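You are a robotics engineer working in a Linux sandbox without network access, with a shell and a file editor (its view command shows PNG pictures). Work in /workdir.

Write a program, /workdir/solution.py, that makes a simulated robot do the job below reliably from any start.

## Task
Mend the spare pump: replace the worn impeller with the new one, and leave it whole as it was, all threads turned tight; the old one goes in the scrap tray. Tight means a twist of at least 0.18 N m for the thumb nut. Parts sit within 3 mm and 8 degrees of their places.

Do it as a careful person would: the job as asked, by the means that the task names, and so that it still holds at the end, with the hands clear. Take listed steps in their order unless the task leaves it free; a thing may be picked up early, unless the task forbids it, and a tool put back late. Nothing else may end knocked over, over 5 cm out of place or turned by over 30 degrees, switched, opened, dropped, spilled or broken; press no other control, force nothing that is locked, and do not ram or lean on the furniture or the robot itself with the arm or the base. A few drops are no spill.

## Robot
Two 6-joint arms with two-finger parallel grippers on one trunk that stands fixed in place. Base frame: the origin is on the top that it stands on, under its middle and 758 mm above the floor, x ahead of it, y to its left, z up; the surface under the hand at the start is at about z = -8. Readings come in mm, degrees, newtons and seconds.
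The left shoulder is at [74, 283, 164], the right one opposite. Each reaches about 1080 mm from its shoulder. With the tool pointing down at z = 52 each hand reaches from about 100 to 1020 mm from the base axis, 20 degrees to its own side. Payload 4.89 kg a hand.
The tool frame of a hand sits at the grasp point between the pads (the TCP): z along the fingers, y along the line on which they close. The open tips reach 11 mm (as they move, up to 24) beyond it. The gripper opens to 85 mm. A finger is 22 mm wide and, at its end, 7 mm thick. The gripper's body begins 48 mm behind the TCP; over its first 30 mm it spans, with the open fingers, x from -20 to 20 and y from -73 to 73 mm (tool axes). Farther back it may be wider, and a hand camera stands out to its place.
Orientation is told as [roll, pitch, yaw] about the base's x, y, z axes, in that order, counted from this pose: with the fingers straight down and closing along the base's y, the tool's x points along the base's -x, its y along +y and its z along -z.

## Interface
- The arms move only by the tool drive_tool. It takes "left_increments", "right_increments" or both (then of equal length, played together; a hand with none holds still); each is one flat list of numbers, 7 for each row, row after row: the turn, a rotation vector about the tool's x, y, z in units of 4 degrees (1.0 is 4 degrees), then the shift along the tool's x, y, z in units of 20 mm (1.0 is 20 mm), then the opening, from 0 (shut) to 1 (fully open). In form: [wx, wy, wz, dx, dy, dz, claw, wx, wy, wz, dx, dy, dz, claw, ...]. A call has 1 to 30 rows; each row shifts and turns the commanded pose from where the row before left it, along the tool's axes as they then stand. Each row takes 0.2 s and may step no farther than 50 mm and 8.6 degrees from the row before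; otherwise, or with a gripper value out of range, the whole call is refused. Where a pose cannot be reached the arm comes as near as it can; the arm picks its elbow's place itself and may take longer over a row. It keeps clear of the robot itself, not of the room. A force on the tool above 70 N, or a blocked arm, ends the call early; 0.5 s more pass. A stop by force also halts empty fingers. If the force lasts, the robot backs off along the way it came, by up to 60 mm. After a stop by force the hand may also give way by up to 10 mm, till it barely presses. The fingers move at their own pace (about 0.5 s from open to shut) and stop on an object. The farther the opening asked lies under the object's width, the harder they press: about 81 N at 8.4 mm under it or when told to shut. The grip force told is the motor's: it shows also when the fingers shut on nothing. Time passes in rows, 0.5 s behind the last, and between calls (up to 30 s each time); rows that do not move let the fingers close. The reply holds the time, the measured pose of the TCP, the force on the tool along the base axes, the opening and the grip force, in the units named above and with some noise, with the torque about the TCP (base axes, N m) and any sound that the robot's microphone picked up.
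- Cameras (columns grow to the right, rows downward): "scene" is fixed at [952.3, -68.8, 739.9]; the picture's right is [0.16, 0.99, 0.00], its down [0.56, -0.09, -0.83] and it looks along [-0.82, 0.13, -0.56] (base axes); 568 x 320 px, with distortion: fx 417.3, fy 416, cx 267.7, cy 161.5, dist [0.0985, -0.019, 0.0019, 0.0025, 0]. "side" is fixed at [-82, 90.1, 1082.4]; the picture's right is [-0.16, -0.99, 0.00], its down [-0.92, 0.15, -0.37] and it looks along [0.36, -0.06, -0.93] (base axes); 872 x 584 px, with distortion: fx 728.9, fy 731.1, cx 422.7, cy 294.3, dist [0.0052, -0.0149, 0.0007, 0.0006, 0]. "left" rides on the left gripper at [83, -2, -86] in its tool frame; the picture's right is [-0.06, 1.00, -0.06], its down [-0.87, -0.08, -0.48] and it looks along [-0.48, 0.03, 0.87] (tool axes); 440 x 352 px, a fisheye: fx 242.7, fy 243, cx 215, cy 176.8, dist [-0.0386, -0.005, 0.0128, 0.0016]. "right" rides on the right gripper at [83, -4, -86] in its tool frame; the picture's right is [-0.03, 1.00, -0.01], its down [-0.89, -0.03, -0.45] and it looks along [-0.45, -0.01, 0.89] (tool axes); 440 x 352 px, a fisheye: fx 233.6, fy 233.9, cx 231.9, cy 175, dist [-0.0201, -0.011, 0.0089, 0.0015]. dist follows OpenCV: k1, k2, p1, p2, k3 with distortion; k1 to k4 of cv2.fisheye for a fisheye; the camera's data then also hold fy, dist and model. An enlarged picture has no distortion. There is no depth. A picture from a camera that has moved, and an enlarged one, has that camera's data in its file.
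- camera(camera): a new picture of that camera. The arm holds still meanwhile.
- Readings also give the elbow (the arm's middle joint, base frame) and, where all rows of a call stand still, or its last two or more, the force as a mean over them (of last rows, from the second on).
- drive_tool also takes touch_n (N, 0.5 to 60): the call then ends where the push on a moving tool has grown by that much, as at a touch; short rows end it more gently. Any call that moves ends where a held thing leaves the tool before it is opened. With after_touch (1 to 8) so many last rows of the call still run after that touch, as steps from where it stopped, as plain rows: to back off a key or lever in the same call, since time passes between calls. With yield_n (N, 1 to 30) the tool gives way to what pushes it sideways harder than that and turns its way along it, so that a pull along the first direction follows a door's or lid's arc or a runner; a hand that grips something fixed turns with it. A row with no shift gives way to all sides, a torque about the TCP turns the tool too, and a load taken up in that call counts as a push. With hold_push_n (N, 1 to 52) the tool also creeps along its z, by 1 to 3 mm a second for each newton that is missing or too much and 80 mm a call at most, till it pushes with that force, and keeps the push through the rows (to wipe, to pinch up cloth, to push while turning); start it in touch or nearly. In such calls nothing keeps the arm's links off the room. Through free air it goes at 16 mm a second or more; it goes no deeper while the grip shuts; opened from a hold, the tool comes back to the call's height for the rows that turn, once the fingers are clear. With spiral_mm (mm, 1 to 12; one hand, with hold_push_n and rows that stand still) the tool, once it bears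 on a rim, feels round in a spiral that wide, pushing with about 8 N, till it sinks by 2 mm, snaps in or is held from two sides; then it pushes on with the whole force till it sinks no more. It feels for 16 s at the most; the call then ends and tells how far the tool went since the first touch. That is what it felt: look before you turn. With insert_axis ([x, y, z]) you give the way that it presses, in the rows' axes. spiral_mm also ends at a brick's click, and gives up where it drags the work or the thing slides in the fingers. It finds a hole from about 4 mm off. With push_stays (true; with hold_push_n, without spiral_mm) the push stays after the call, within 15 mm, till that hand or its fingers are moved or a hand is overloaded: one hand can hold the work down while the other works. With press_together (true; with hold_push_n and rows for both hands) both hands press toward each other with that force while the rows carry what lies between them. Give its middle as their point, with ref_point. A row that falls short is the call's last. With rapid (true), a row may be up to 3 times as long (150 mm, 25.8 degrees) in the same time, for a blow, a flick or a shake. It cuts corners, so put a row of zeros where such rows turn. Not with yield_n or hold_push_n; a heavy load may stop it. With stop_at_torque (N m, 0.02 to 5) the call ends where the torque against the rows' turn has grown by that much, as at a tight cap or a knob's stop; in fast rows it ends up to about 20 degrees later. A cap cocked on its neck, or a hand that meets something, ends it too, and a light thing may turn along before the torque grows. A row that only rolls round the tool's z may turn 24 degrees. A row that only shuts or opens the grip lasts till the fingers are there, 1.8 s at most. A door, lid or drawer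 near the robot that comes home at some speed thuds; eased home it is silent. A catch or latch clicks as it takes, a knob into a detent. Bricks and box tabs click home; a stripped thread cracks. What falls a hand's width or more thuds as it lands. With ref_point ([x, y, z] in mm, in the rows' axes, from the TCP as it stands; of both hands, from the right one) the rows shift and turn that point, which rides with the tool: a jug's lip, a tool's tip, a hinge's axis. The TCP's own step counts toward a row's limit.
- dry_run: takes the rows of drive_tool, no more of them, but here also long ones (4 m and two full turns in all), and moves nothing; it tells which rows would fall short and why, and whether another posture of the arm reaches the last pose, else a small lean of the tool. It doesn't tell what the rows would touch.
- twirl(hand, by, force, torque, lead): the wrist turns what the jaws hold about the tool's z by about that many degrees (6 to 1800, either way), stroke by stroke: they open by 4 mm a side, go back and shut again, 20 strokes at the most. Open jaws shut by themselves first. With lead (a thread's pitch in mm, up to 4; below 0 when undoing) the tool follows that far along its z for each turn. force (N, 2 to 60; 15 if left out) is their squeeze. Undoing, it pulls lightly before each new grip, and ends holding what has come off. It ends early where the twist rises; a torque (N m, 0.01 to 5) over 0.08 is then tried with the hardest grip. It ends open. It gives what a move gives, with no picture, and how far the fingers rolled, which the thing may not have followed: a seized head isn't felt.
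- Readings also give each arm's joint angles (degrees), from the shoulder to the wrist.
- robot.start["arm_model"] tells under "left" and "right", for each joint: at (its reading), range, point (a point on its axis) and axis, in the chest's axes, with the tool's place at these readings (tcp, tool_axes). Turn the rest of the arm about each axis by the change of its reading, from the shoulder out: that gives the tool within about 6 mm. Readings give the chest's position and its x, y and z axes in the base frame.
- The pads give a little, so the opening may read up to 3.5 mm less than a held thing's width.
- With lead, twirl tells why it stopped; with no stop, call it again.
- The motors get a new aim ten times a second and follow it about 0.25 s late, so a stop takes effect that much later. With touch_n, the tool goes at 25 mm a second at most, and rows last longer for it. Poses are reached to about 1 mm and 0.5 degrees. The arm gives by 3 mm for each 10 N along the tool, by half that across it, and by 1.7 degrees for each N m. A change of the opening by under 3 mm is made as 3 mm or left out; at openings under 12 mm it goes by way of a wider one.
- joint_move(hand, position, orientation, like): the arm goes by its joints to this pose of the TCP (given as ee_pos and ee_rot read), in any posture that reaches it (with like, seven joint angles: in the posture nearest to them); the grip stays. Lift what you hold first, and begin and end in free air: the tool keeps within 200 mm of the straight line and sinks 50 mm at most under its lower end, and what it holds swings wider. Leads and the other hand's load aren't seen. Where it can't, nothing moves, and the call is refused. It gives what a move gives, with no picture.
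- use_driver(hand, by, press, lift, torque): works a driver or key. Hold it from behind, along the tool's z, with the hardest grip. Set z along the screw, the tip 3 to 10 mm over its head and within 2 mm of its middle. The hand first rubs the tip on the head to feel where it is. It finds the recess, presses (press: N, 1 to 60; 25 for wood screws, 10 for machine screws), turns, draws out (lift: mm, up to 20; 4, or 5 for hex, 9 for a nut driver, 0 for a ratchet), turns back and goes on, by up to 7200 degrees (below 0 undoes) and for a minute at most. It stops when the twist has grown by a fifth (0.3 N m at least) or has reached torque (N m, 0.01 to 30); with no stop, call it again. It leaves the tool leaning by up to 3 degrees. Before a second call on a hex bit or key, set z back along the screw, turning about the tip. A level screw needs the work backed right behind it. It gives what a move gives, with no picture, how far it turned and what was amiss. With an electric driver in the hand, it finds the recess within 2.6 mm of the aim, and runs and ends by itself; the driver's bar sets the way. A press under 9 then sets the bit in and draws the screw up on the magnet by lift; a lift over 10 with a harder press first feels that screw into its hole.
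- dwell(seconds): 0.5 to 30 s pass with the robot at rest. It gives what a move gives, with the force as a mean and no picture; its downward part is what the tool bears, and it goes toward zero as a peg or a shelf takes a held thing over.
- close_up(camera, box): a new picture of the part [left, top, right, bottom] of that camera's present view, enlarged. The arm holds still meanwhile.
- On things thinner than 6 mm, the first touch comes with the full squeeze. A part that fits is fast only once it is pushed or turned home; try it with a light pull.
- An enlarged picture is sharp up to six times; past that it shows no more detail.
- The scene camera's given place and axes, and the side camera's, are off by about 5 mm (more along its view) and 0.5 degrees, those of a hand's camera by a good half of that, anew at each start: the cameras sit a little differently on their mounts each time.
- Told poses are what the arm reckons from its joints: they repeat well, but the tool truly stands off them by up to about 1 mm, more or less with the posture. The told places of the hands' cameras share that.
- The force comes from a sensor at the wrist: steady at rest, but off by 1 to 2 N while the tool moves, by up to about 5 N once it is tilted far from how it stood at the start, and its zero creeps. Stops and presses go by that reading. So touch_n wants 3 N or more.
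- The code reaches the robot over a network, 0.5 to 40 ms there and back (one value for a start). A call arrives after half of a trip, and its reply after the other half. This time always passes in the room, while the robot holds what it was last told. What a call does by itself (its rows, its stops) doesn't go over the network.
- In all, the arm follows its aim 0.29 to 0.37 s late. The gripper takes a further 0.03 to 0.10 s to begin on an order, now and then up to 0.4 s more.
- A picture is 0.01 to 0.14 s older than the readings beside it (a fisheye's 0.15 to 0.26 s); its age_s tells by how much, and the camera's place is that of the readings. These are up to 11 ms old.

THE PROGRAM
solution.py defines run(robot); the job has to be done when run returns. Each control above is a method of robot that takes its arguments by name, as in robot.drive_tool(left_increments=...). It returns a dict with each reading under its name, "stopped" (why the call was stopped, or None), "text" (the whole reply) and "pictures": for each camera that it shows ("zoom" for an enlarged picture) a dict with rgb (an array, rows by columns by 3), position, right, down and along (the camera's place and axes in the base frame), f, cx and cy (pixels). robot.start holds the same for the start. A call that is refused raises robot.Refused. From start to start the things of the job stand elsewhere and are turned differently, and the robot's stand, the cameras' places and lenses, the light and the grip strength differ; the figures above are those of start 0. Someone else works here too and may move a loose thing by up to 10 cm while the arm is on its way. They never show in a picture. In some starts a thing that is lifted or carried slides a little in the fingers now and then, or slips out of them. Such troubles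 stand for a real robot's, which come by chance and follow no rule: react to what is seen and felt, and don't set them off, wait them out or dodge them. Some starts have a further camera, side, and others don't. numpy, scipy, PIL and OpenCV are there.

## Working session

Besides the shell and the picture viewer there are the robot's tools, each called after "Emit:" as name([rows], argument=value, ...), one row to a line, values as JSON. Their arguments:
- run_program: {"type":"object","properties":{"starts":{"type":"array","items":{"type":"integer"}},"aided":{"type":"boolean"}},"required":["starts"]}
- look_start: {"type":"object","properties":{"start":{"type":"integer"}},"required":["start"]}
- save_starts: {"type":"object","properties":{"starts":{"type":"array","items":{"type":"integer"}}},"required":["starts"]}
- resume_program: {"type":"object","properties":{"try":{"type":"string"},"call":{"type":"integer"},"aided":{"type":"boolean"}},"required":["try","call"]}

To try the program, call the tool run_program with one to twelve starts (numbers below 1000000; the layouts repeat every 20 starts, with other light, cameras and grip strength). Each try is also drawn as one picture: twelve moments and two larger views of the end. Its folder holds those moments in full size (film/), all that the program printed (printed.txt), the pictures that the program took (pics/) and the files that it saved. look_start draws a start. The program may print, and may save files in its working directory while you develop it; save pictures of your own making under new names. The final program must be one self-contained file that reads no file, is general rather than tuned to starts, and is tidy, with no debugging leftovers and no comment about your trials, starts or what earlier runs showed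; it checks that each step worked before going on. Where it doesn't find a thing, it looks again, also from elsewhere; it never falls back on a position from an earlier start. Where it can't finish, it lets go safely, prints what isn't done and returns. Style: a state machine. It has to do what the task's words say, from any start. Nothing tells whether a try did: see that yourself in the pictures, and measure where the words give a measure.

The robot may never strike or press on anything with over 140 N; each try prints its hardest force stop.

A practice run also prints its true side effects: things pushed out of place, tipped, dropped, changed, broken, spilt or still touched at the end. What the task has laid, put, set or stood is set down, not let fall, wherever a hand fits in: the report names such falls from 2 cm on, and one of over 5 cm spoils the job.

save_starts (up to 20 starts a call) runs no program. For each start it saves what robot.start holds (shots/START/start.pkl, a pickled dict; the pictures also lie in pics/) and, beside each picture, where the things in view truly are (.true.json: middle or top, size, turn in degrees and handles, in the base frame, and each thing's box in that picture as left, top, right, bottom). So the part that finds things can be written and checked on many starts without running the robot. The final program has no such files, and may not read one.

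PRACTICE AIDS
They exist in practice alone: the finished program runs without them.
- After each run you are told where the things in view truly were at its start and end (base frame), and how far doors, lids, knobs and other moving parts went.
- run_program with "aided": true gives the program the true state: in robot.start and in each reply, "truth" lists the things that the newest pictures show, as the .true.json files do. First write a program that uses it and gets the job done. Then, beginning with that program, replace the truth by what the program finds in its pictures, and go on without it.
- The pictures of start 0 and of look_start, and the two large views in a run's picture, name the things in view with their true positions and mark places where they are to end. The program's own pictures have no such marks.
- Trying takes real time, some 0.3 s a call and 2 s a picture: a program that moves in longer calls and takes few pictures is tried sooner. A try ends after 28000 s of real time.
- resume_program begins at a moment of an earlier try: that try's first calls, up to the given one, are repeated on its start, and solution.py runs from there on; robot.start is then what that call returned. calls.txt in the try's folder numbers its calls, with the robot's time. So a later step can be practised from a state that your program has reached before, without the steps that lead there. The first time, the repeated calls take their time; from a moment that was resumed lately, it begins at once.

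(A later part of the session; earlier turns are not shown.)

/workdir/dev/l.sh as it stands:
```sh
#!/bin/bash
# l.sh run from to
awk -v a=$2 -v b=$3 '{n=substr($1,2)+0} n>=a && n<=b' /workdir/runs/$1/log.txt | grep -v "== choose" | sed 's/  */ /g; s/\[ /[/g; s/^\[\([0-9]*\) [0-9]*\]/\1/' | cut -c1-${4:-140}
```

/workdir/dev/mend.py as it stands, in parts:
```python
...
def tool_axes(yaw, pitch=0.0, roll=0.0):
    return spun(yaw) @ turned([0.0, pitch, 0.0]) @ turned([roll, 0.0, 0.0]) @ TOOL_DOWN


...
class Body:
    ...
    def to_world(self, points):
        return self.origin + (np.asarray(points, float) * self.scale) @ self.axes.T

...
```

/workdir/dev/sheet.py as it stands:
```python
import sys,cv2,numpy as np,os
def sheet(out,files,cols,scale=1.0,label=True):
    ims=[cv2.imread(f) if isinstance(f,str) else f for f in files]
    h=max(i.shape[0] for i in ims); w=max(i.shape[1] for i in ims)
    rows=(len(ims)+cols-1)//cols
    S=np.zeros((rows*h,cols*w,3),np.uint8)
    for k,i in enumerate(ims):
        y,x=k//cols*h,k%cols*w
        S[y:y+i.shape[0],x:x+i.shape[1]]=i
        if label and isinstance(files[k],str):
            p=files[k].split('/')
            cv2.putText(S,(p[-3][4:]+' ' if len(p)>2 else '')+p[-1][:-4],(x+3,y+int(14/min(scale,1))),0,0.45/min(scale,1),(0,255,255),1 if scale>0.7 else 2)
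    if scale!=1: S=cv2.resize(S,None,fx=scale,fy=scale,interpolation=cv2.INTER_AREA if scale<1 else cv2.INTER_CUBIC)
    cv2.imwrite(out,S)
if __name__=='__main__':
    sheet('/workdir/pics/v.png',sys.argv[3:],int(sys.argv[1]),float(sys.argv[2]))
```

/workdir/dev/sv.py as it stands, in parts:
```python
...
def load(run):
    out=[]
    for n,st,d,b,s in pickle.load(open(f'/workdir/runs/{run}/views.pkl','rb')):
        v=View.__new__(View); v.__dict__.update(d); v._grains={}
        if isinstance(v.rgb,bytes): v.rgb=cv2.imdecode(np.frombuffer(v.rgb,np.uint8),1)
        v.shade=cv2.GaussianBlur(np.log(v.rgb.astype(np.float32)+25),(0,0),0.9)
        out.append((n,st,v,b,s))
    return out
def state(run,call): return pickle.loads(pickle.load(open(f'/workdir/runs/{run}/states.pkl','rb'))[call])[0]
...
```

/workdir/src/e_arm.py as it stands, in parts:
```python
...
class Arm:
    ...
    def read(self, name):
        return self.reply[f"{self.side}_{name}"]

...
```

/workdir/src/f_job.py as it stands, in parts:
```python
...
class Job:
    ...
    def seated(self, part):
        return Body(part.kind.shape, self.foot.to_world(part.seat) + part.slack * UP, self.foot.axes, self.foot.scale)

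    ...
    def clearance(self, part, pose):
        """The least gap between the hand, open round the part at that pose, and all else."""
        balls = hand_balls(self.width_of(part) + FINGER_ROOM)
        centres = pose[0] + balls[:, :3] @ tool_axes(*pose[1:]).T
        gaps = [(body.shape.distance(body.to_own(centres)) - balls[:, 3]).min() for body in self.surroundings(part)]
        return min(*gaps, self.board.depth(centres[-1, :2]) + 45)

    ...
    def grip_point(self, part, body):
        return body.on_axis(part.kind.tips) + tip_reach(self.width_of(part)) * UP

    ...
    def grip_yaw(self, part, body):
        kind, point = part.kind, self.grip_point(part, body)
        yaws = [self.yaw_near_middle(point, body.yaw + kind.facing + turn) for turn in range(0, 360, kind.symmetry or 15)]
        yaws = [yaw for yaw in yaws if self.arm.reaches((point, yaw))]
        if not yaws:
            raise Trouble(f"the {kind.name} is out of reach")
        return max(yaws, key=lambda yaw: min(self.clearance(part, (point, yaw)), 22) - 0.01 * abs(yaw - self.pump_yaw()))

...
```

View /workdir/pics/v.png

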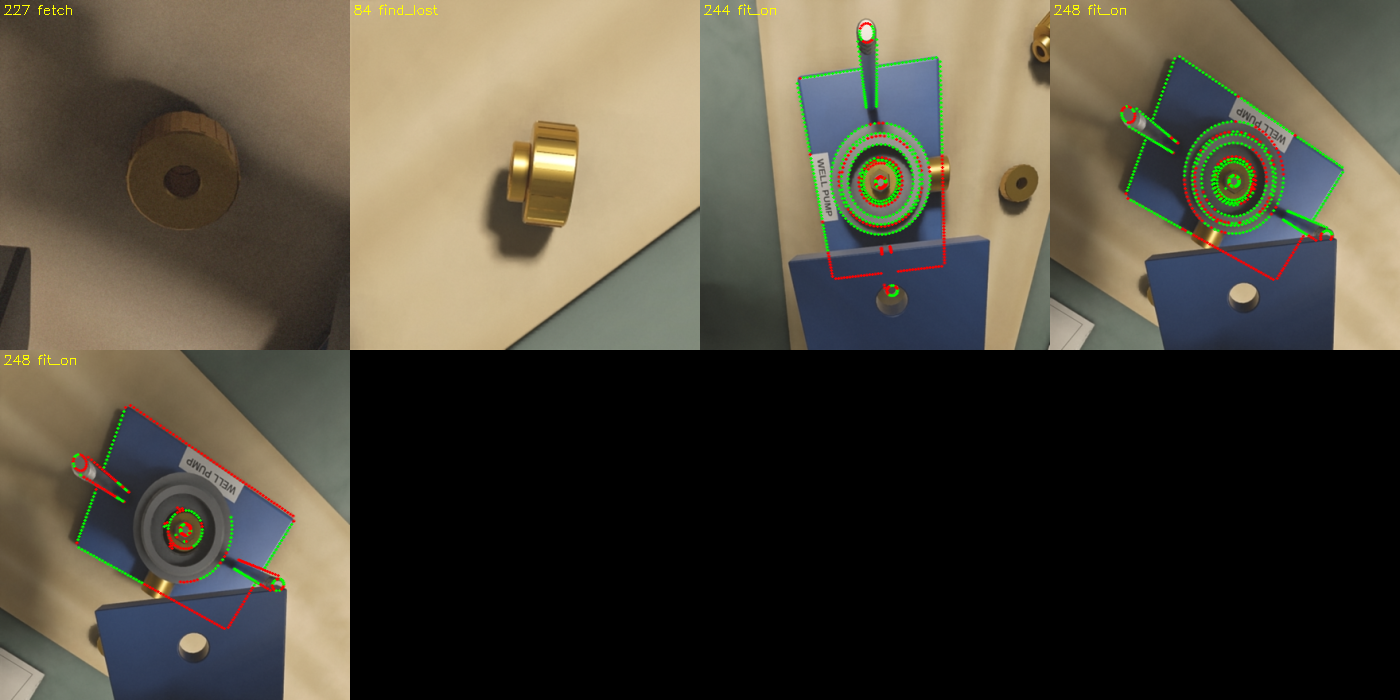

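```bash
cd /workdir && python3 - <<'E'
import sys; sys.path.insert(0,'dev')
from sv import *
j=state('023_start3',232); p=j.part
y=j.grip_yaw(p,p.body); pt=j.grip_point(p,p.body); print(y,pt,j.clearance(p,(pt,y)),j.foot.yaw)
A=tool_axes(y); h=j.seated(j.parts[4])
for c in ((61.5,26.5,20.5),(61.5,-26.5,20.5),(-61.5,26.5,20.5),(-61.5,-26.5,20.5)): print((h.to_world(c)-pt)@A)
for x in (-47.9,47.9): print((j.foot.to_world([x,0,129.8])-pt)@A)
E
dev/l.sh 023_start5 100 150 120 | grep -v -E "pump [0-9]|grip|put"; grep -B1 SLID runs/023_start[26]/log.txt | grep hand | sed 's/  */ /g; s/\[ /[/g' | cut -c25-170
```

```text
29.999999999985114 [ 251.27 -105.29   29.5 ] 22.659923740941593 100.97742500900603
[-46.23 173.66 -82.95]
[-94.21 157.11 -83.02]
[ -7.84  62.31 -82.56]
[-55.82  45.76 -82.63]
[-36.04  66.32 -94.26]
[-65.94 153.04 -94.56]
101 == lift_off impeller
103 tint -0.10 0.33
107 STUCK 7.40 [0.8 -0.2 -0.4] [0.03, 0.09, -0.02]
110 == discard impeller
112 tray [254.75 -72.92 23.09] 1.56
114 in hand 0.65 [-0.03 -0.24 0.1 ] 0.23 -0.39 slid 0.73 [-0.86 -0.63 1.78] 1.44 w 0.05
119 tray [254.94 -73.24 23.09] 0.37
119 == fetch impeller
121 recognise 0.75 [345.11 -113.07 1.19] [-0.25 -0.17 0.11] 2.03
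124 == fit_on impeller
128 in hand 0.77 [-0.81 0.12 0.01] 0.06 0.92 slid 0.79 [-0.74 -0.15 0.11] 0.95 w 0.05
130 lowered row 7: touch 26.74 [1. -0.5 0.9] [0.09, 0.11, 0.01]
132 WIGGLED row 16: torque -0.66
133 lowered row 8: touch -0.76 [0.6 -0.4 0.4] [0.08, 0.07, -0.01]
134 pressed -0.76 [-3.61 2.62 18.13] [0.17, 0.14, 0.03]
136 == fetch stage bowl
138 recognise 0.88 [242.06 182.3 1.01] [0.04 -0.2 -0.08] 0.00
141 == fit_on stage bowl
145 in hand 0.87 [0.11 -0.14 -0.14] 0.34 0.00 slid 0.87 [0.07 -0.12 -0.17] 0.47 w -0.23
148 lowered row 23: touch -0.19 [0.2 0.1 1.8] [0.0, 0.07, 0.02]
149 pressed -0.19 [-3.37 2.76 17.38] [0.2, -0.02, -0.05]
[102 289] in hand 0.52 [0.37 -0.1 0.16] 0.09 -0.36 slid 0.72 [-0.15 -0.28 1.42] 0.78 w -0.15
[125 362] in hand 0.59 [-0.08 -0.23 0.2 ] 0.05 -0.02 slid 0.72 [-0.89 -0.01 2.1 ] 0.97 w -0.27
[139 392] in hand 0.57 [-0.55 -0.03 0.04] 0.22 -1.27 slid 0.67 [-0.9 -0.15 1.08] 1.19 w -0.27
```

View /workdir/runs/023_start3/film.png

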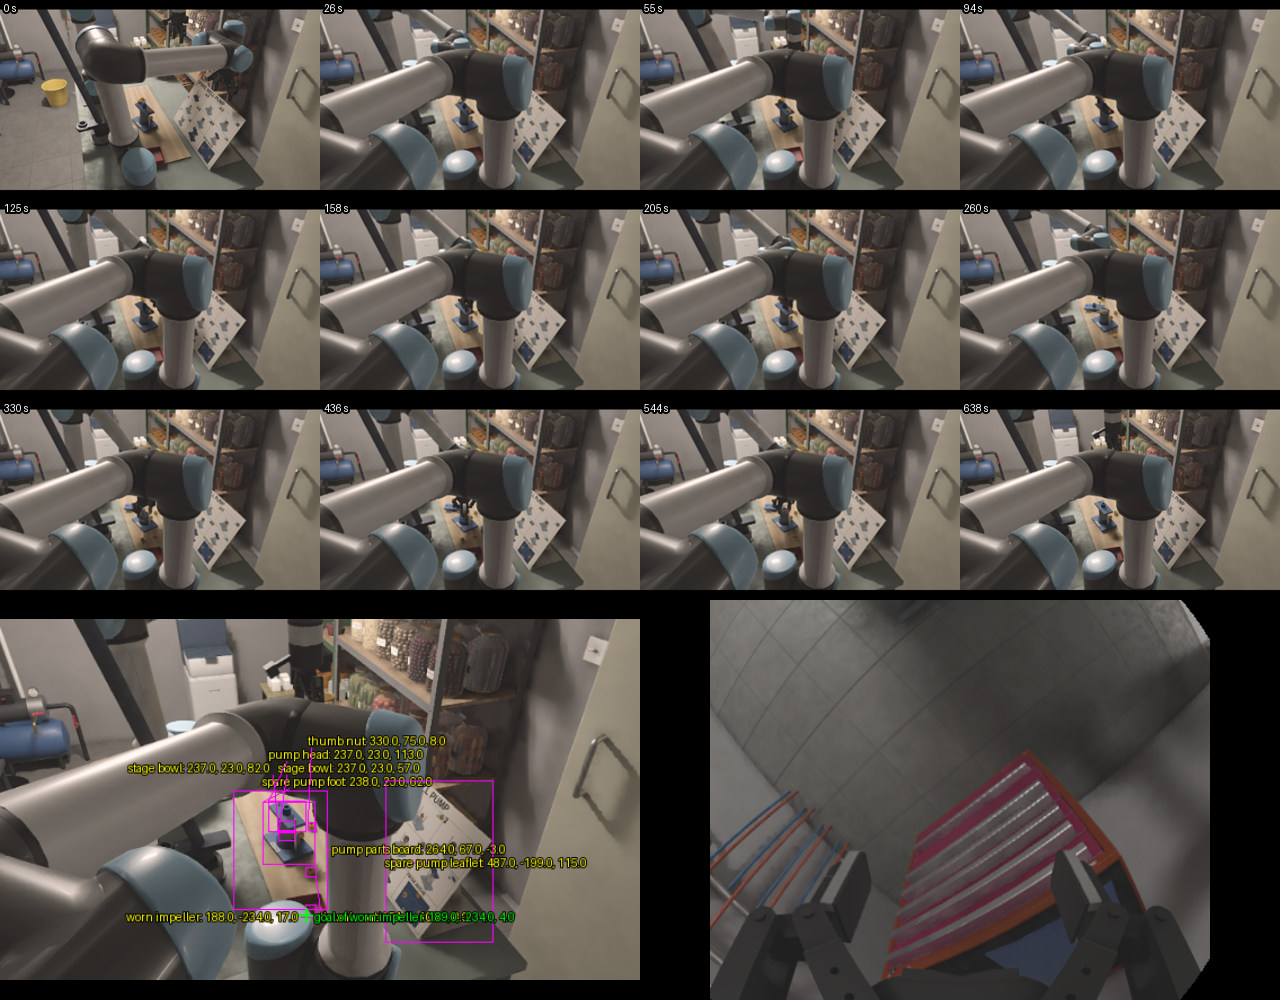

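```bash
cd /workdir && python3 - <<'E'
import json,glob,pickle,numpy as np
for s in range(20):
    T={}
    for f in glob.glob(f'/workdir/shots/{s}/pics/*.true.json'):
        d=json.load(open(f)); d=d if isinstance(d,list) else d.get('things',d)
        for t in d:
            if 'centre' in t: T[(t['name'],tuple(t['centre']))]=t
    I=lambda v:','.join(str(int(x)) for x in v)
    print(s,'; '.join(f"{k[0][-7:]} {I(t['centre'][:2])} [{I(t['size'])}]" for k,t in T.items() if not any(n in k[0] for n in('foot','impeller','bowl','head','nut','board'))))
E
grep -h "wring 10" runs/02[3]*/log.txt runs/018*/log.txt | awk '{printf "%s/%s ", $7,$9}'; ls runs/023_start0/pics | sed -n 20,34p | tr '\n' ' '; grep -n "tray" runs/023_start0/log.txt
```

```text
0 leaflet 429,-286 [400,184,253]; mer tin 577,124 [105,105,143]
1 leaflet 494,-213 [401,184,254]; ats tin 510,117 [80,80,100]; ap tray 207,-237 [89,89,23]
2 leaflet 539,-194 [410,188,259]; rve jar 601,363 [150,150,229]
3 leaflet 487,-199 [387,177,244]; rve jar 562,510 [142,142,218]; ap tray 189,-234 [89,89,25]
4 leaflet 565,-152 [397,182,251]; ap tray 276,-163 [93,93,25]
5 leaflet 607,-220 [402,184,254]; ats tin 567,266 [80,80,101]
6 leaflet 525,-296 [394,181,249];  carton 550,30 [56,47,188]; ap tray 238,-366 [99,99,23]
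7 leaflet 512,-241 [409,188,258]
8 rve jar 587,298 [85,85,114]; leaflet 582,-168 [404,185,255];  bottle 493,497 [73,51,231]; ap tray 330,-297 [94,94,26]
9 leaflet 618,-238 [409,187,258]; ap tray 288,-260 [92,92,27]
10 leaflet 434,-240 [393,180,248]; ulb box 516,235 [51,51,94]
11  bottle 494,50 [72,50,226];  carton 538,186 [57,47,188]; leaflet 489,-270 [396,181,250]
12 ulb box 532,69 [52,52,94]; leaflet 599,-285 [397,182,251]; rve jar 526,378 [145,145,222]; ap tray 285,-285 [95,95,23]
13 leaflet 495,-224 [402,184,254]; ap tray 229,-333 [99,99,23]
14 ulb box 485,433 [51,51,93]; leaflet 566,-205 [389,178,246]
15  bottle 625,-6 [73,51,211]; leaflet 497,-331 [402,184,254]
16 leaflet 591,-199 [390,179,247]
17 eedling 498,186 [70,70,115]; leaflet 569,-102 [387,177,244]
18 leaflet 585,-143 [406,186,257]; ap tray 267,-152 [97,97,27]
19  bottle 543,106 [72,50,227];  carton 316,-500 [57,47,189]; leaflet 541,-234 [398,182,251]; ap tray 283,-289 [96,96,24]
0.00/0.09 0.00/0.67 -0.01/0.21 -0.01/0.87 -0.01/-0.02 -0.01/0.01 0.02/0.26 -0.01/0.20 0.00/0.28 -0.03/0.50 -0.03/0.27 -0.02/0.25 0.00/0.19 0.02/-0.21 0.05/0.44 -0.02/-0.13 0.01/1.84 0.01/0.19 -0.01/0.55 -0.01/-0.04 -0.03/0.14 -0.01/0.22 0.00/0.28 -0.01/0.23 -0.02/0.16 027_zoom.png 028_zoom.json 028_zoom.png 031_zoom.json 031_zoom.png 033_zoom.json 033_zoom.png 039_zoom.json 039_zoom.png 061_zoom.json 061_zoom.png 067_zoom.json 067_zoom.png 073_zoom.json 073_zoom.png 69:[141 394]   tray [ 119.   -226.41   22.19] 4.52
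72:[148 408]   tray [ 119.4  -226.42   22.19] 0.40
```

```bash
cd /workdir && python3 - <<'E'
import sys,re,cv2; sys.path.insert(0,'dev')
from sheet import sheet
ims=[]
for s in (0,1,3,6):
    n=re.findall(r'\[(\d+) \d+\] +tray',open(f'runs/023_start{s}/log.txt').read())[-1]
    ims.append(cv2.resize(cv2.imread(f'runs/023_start{s}/pics/{int(n):03d}_zoom.png'),(340,340),interpolation=cv2.INTER_AREA))
sheet('/workdir/pics/v.png',ims,4)
E
```

```text
[ WARN:0@0.015] global loadsave.cpp:275 findDecoder imread_('runs/023_start0/pics/148_zoom.png'): can't open/read file: check file path/integrity
Traceback (most recent call last):
  File "<stdin>", line 6, in <module>
cv2.error: OpenCV(4.12.0) /io/opencv/modules/imgproc/src/resize.cpp:4208: error: (-215:Assertion failed) !ssize.empty() in function 'resize'
```

View /workdir/pics/v.png

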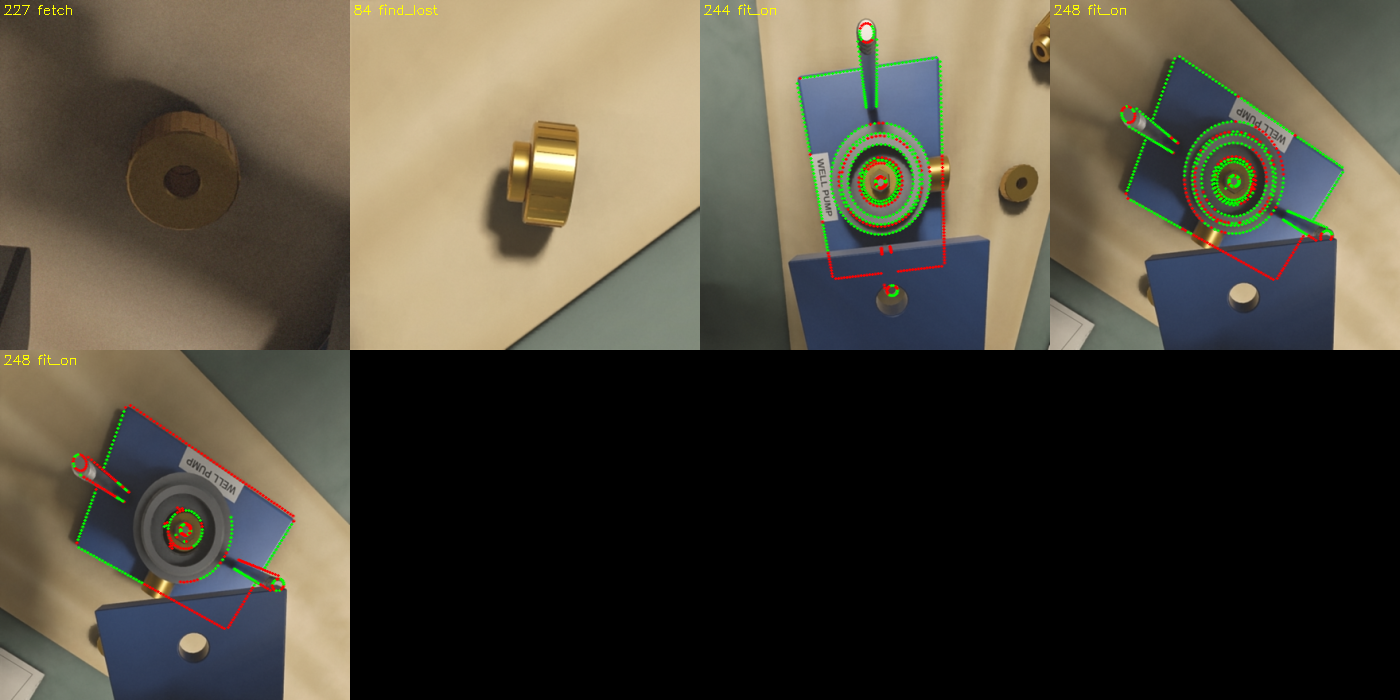

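```bash
cd /workdir && python3 - <<'E'
import sys,re,cv2,glob,os; sys.path.insert(0,'dev')
from sheet import sheet
ims=[]
for d in sorted(glob.glob('runs/0[12]*')):
    if not os.path.exists(d+'/log.txt'): continue
    for n in re.findall(r'\[(\d+) \d+\] +tray',open(d+'/log.txt').read())[1:2]:
        f=f'{d}/pics/{int(n):03d}_zoom.png'
        if os.path.exists(f): ims.append(cv2.resize(cv2.imread(f),(330,330),interpolation=cv2.INTER_AREA)); print(f)
sheet('/workdir/pics/t.png',ims[-3:],3)
E
ls runs/023_start0/pics | tail -4
```

```text
runs/023_start1/pics/170_zoom.png
416_zoom.json
416_zoom.png
419_zoom.json
419_zoom.png
```

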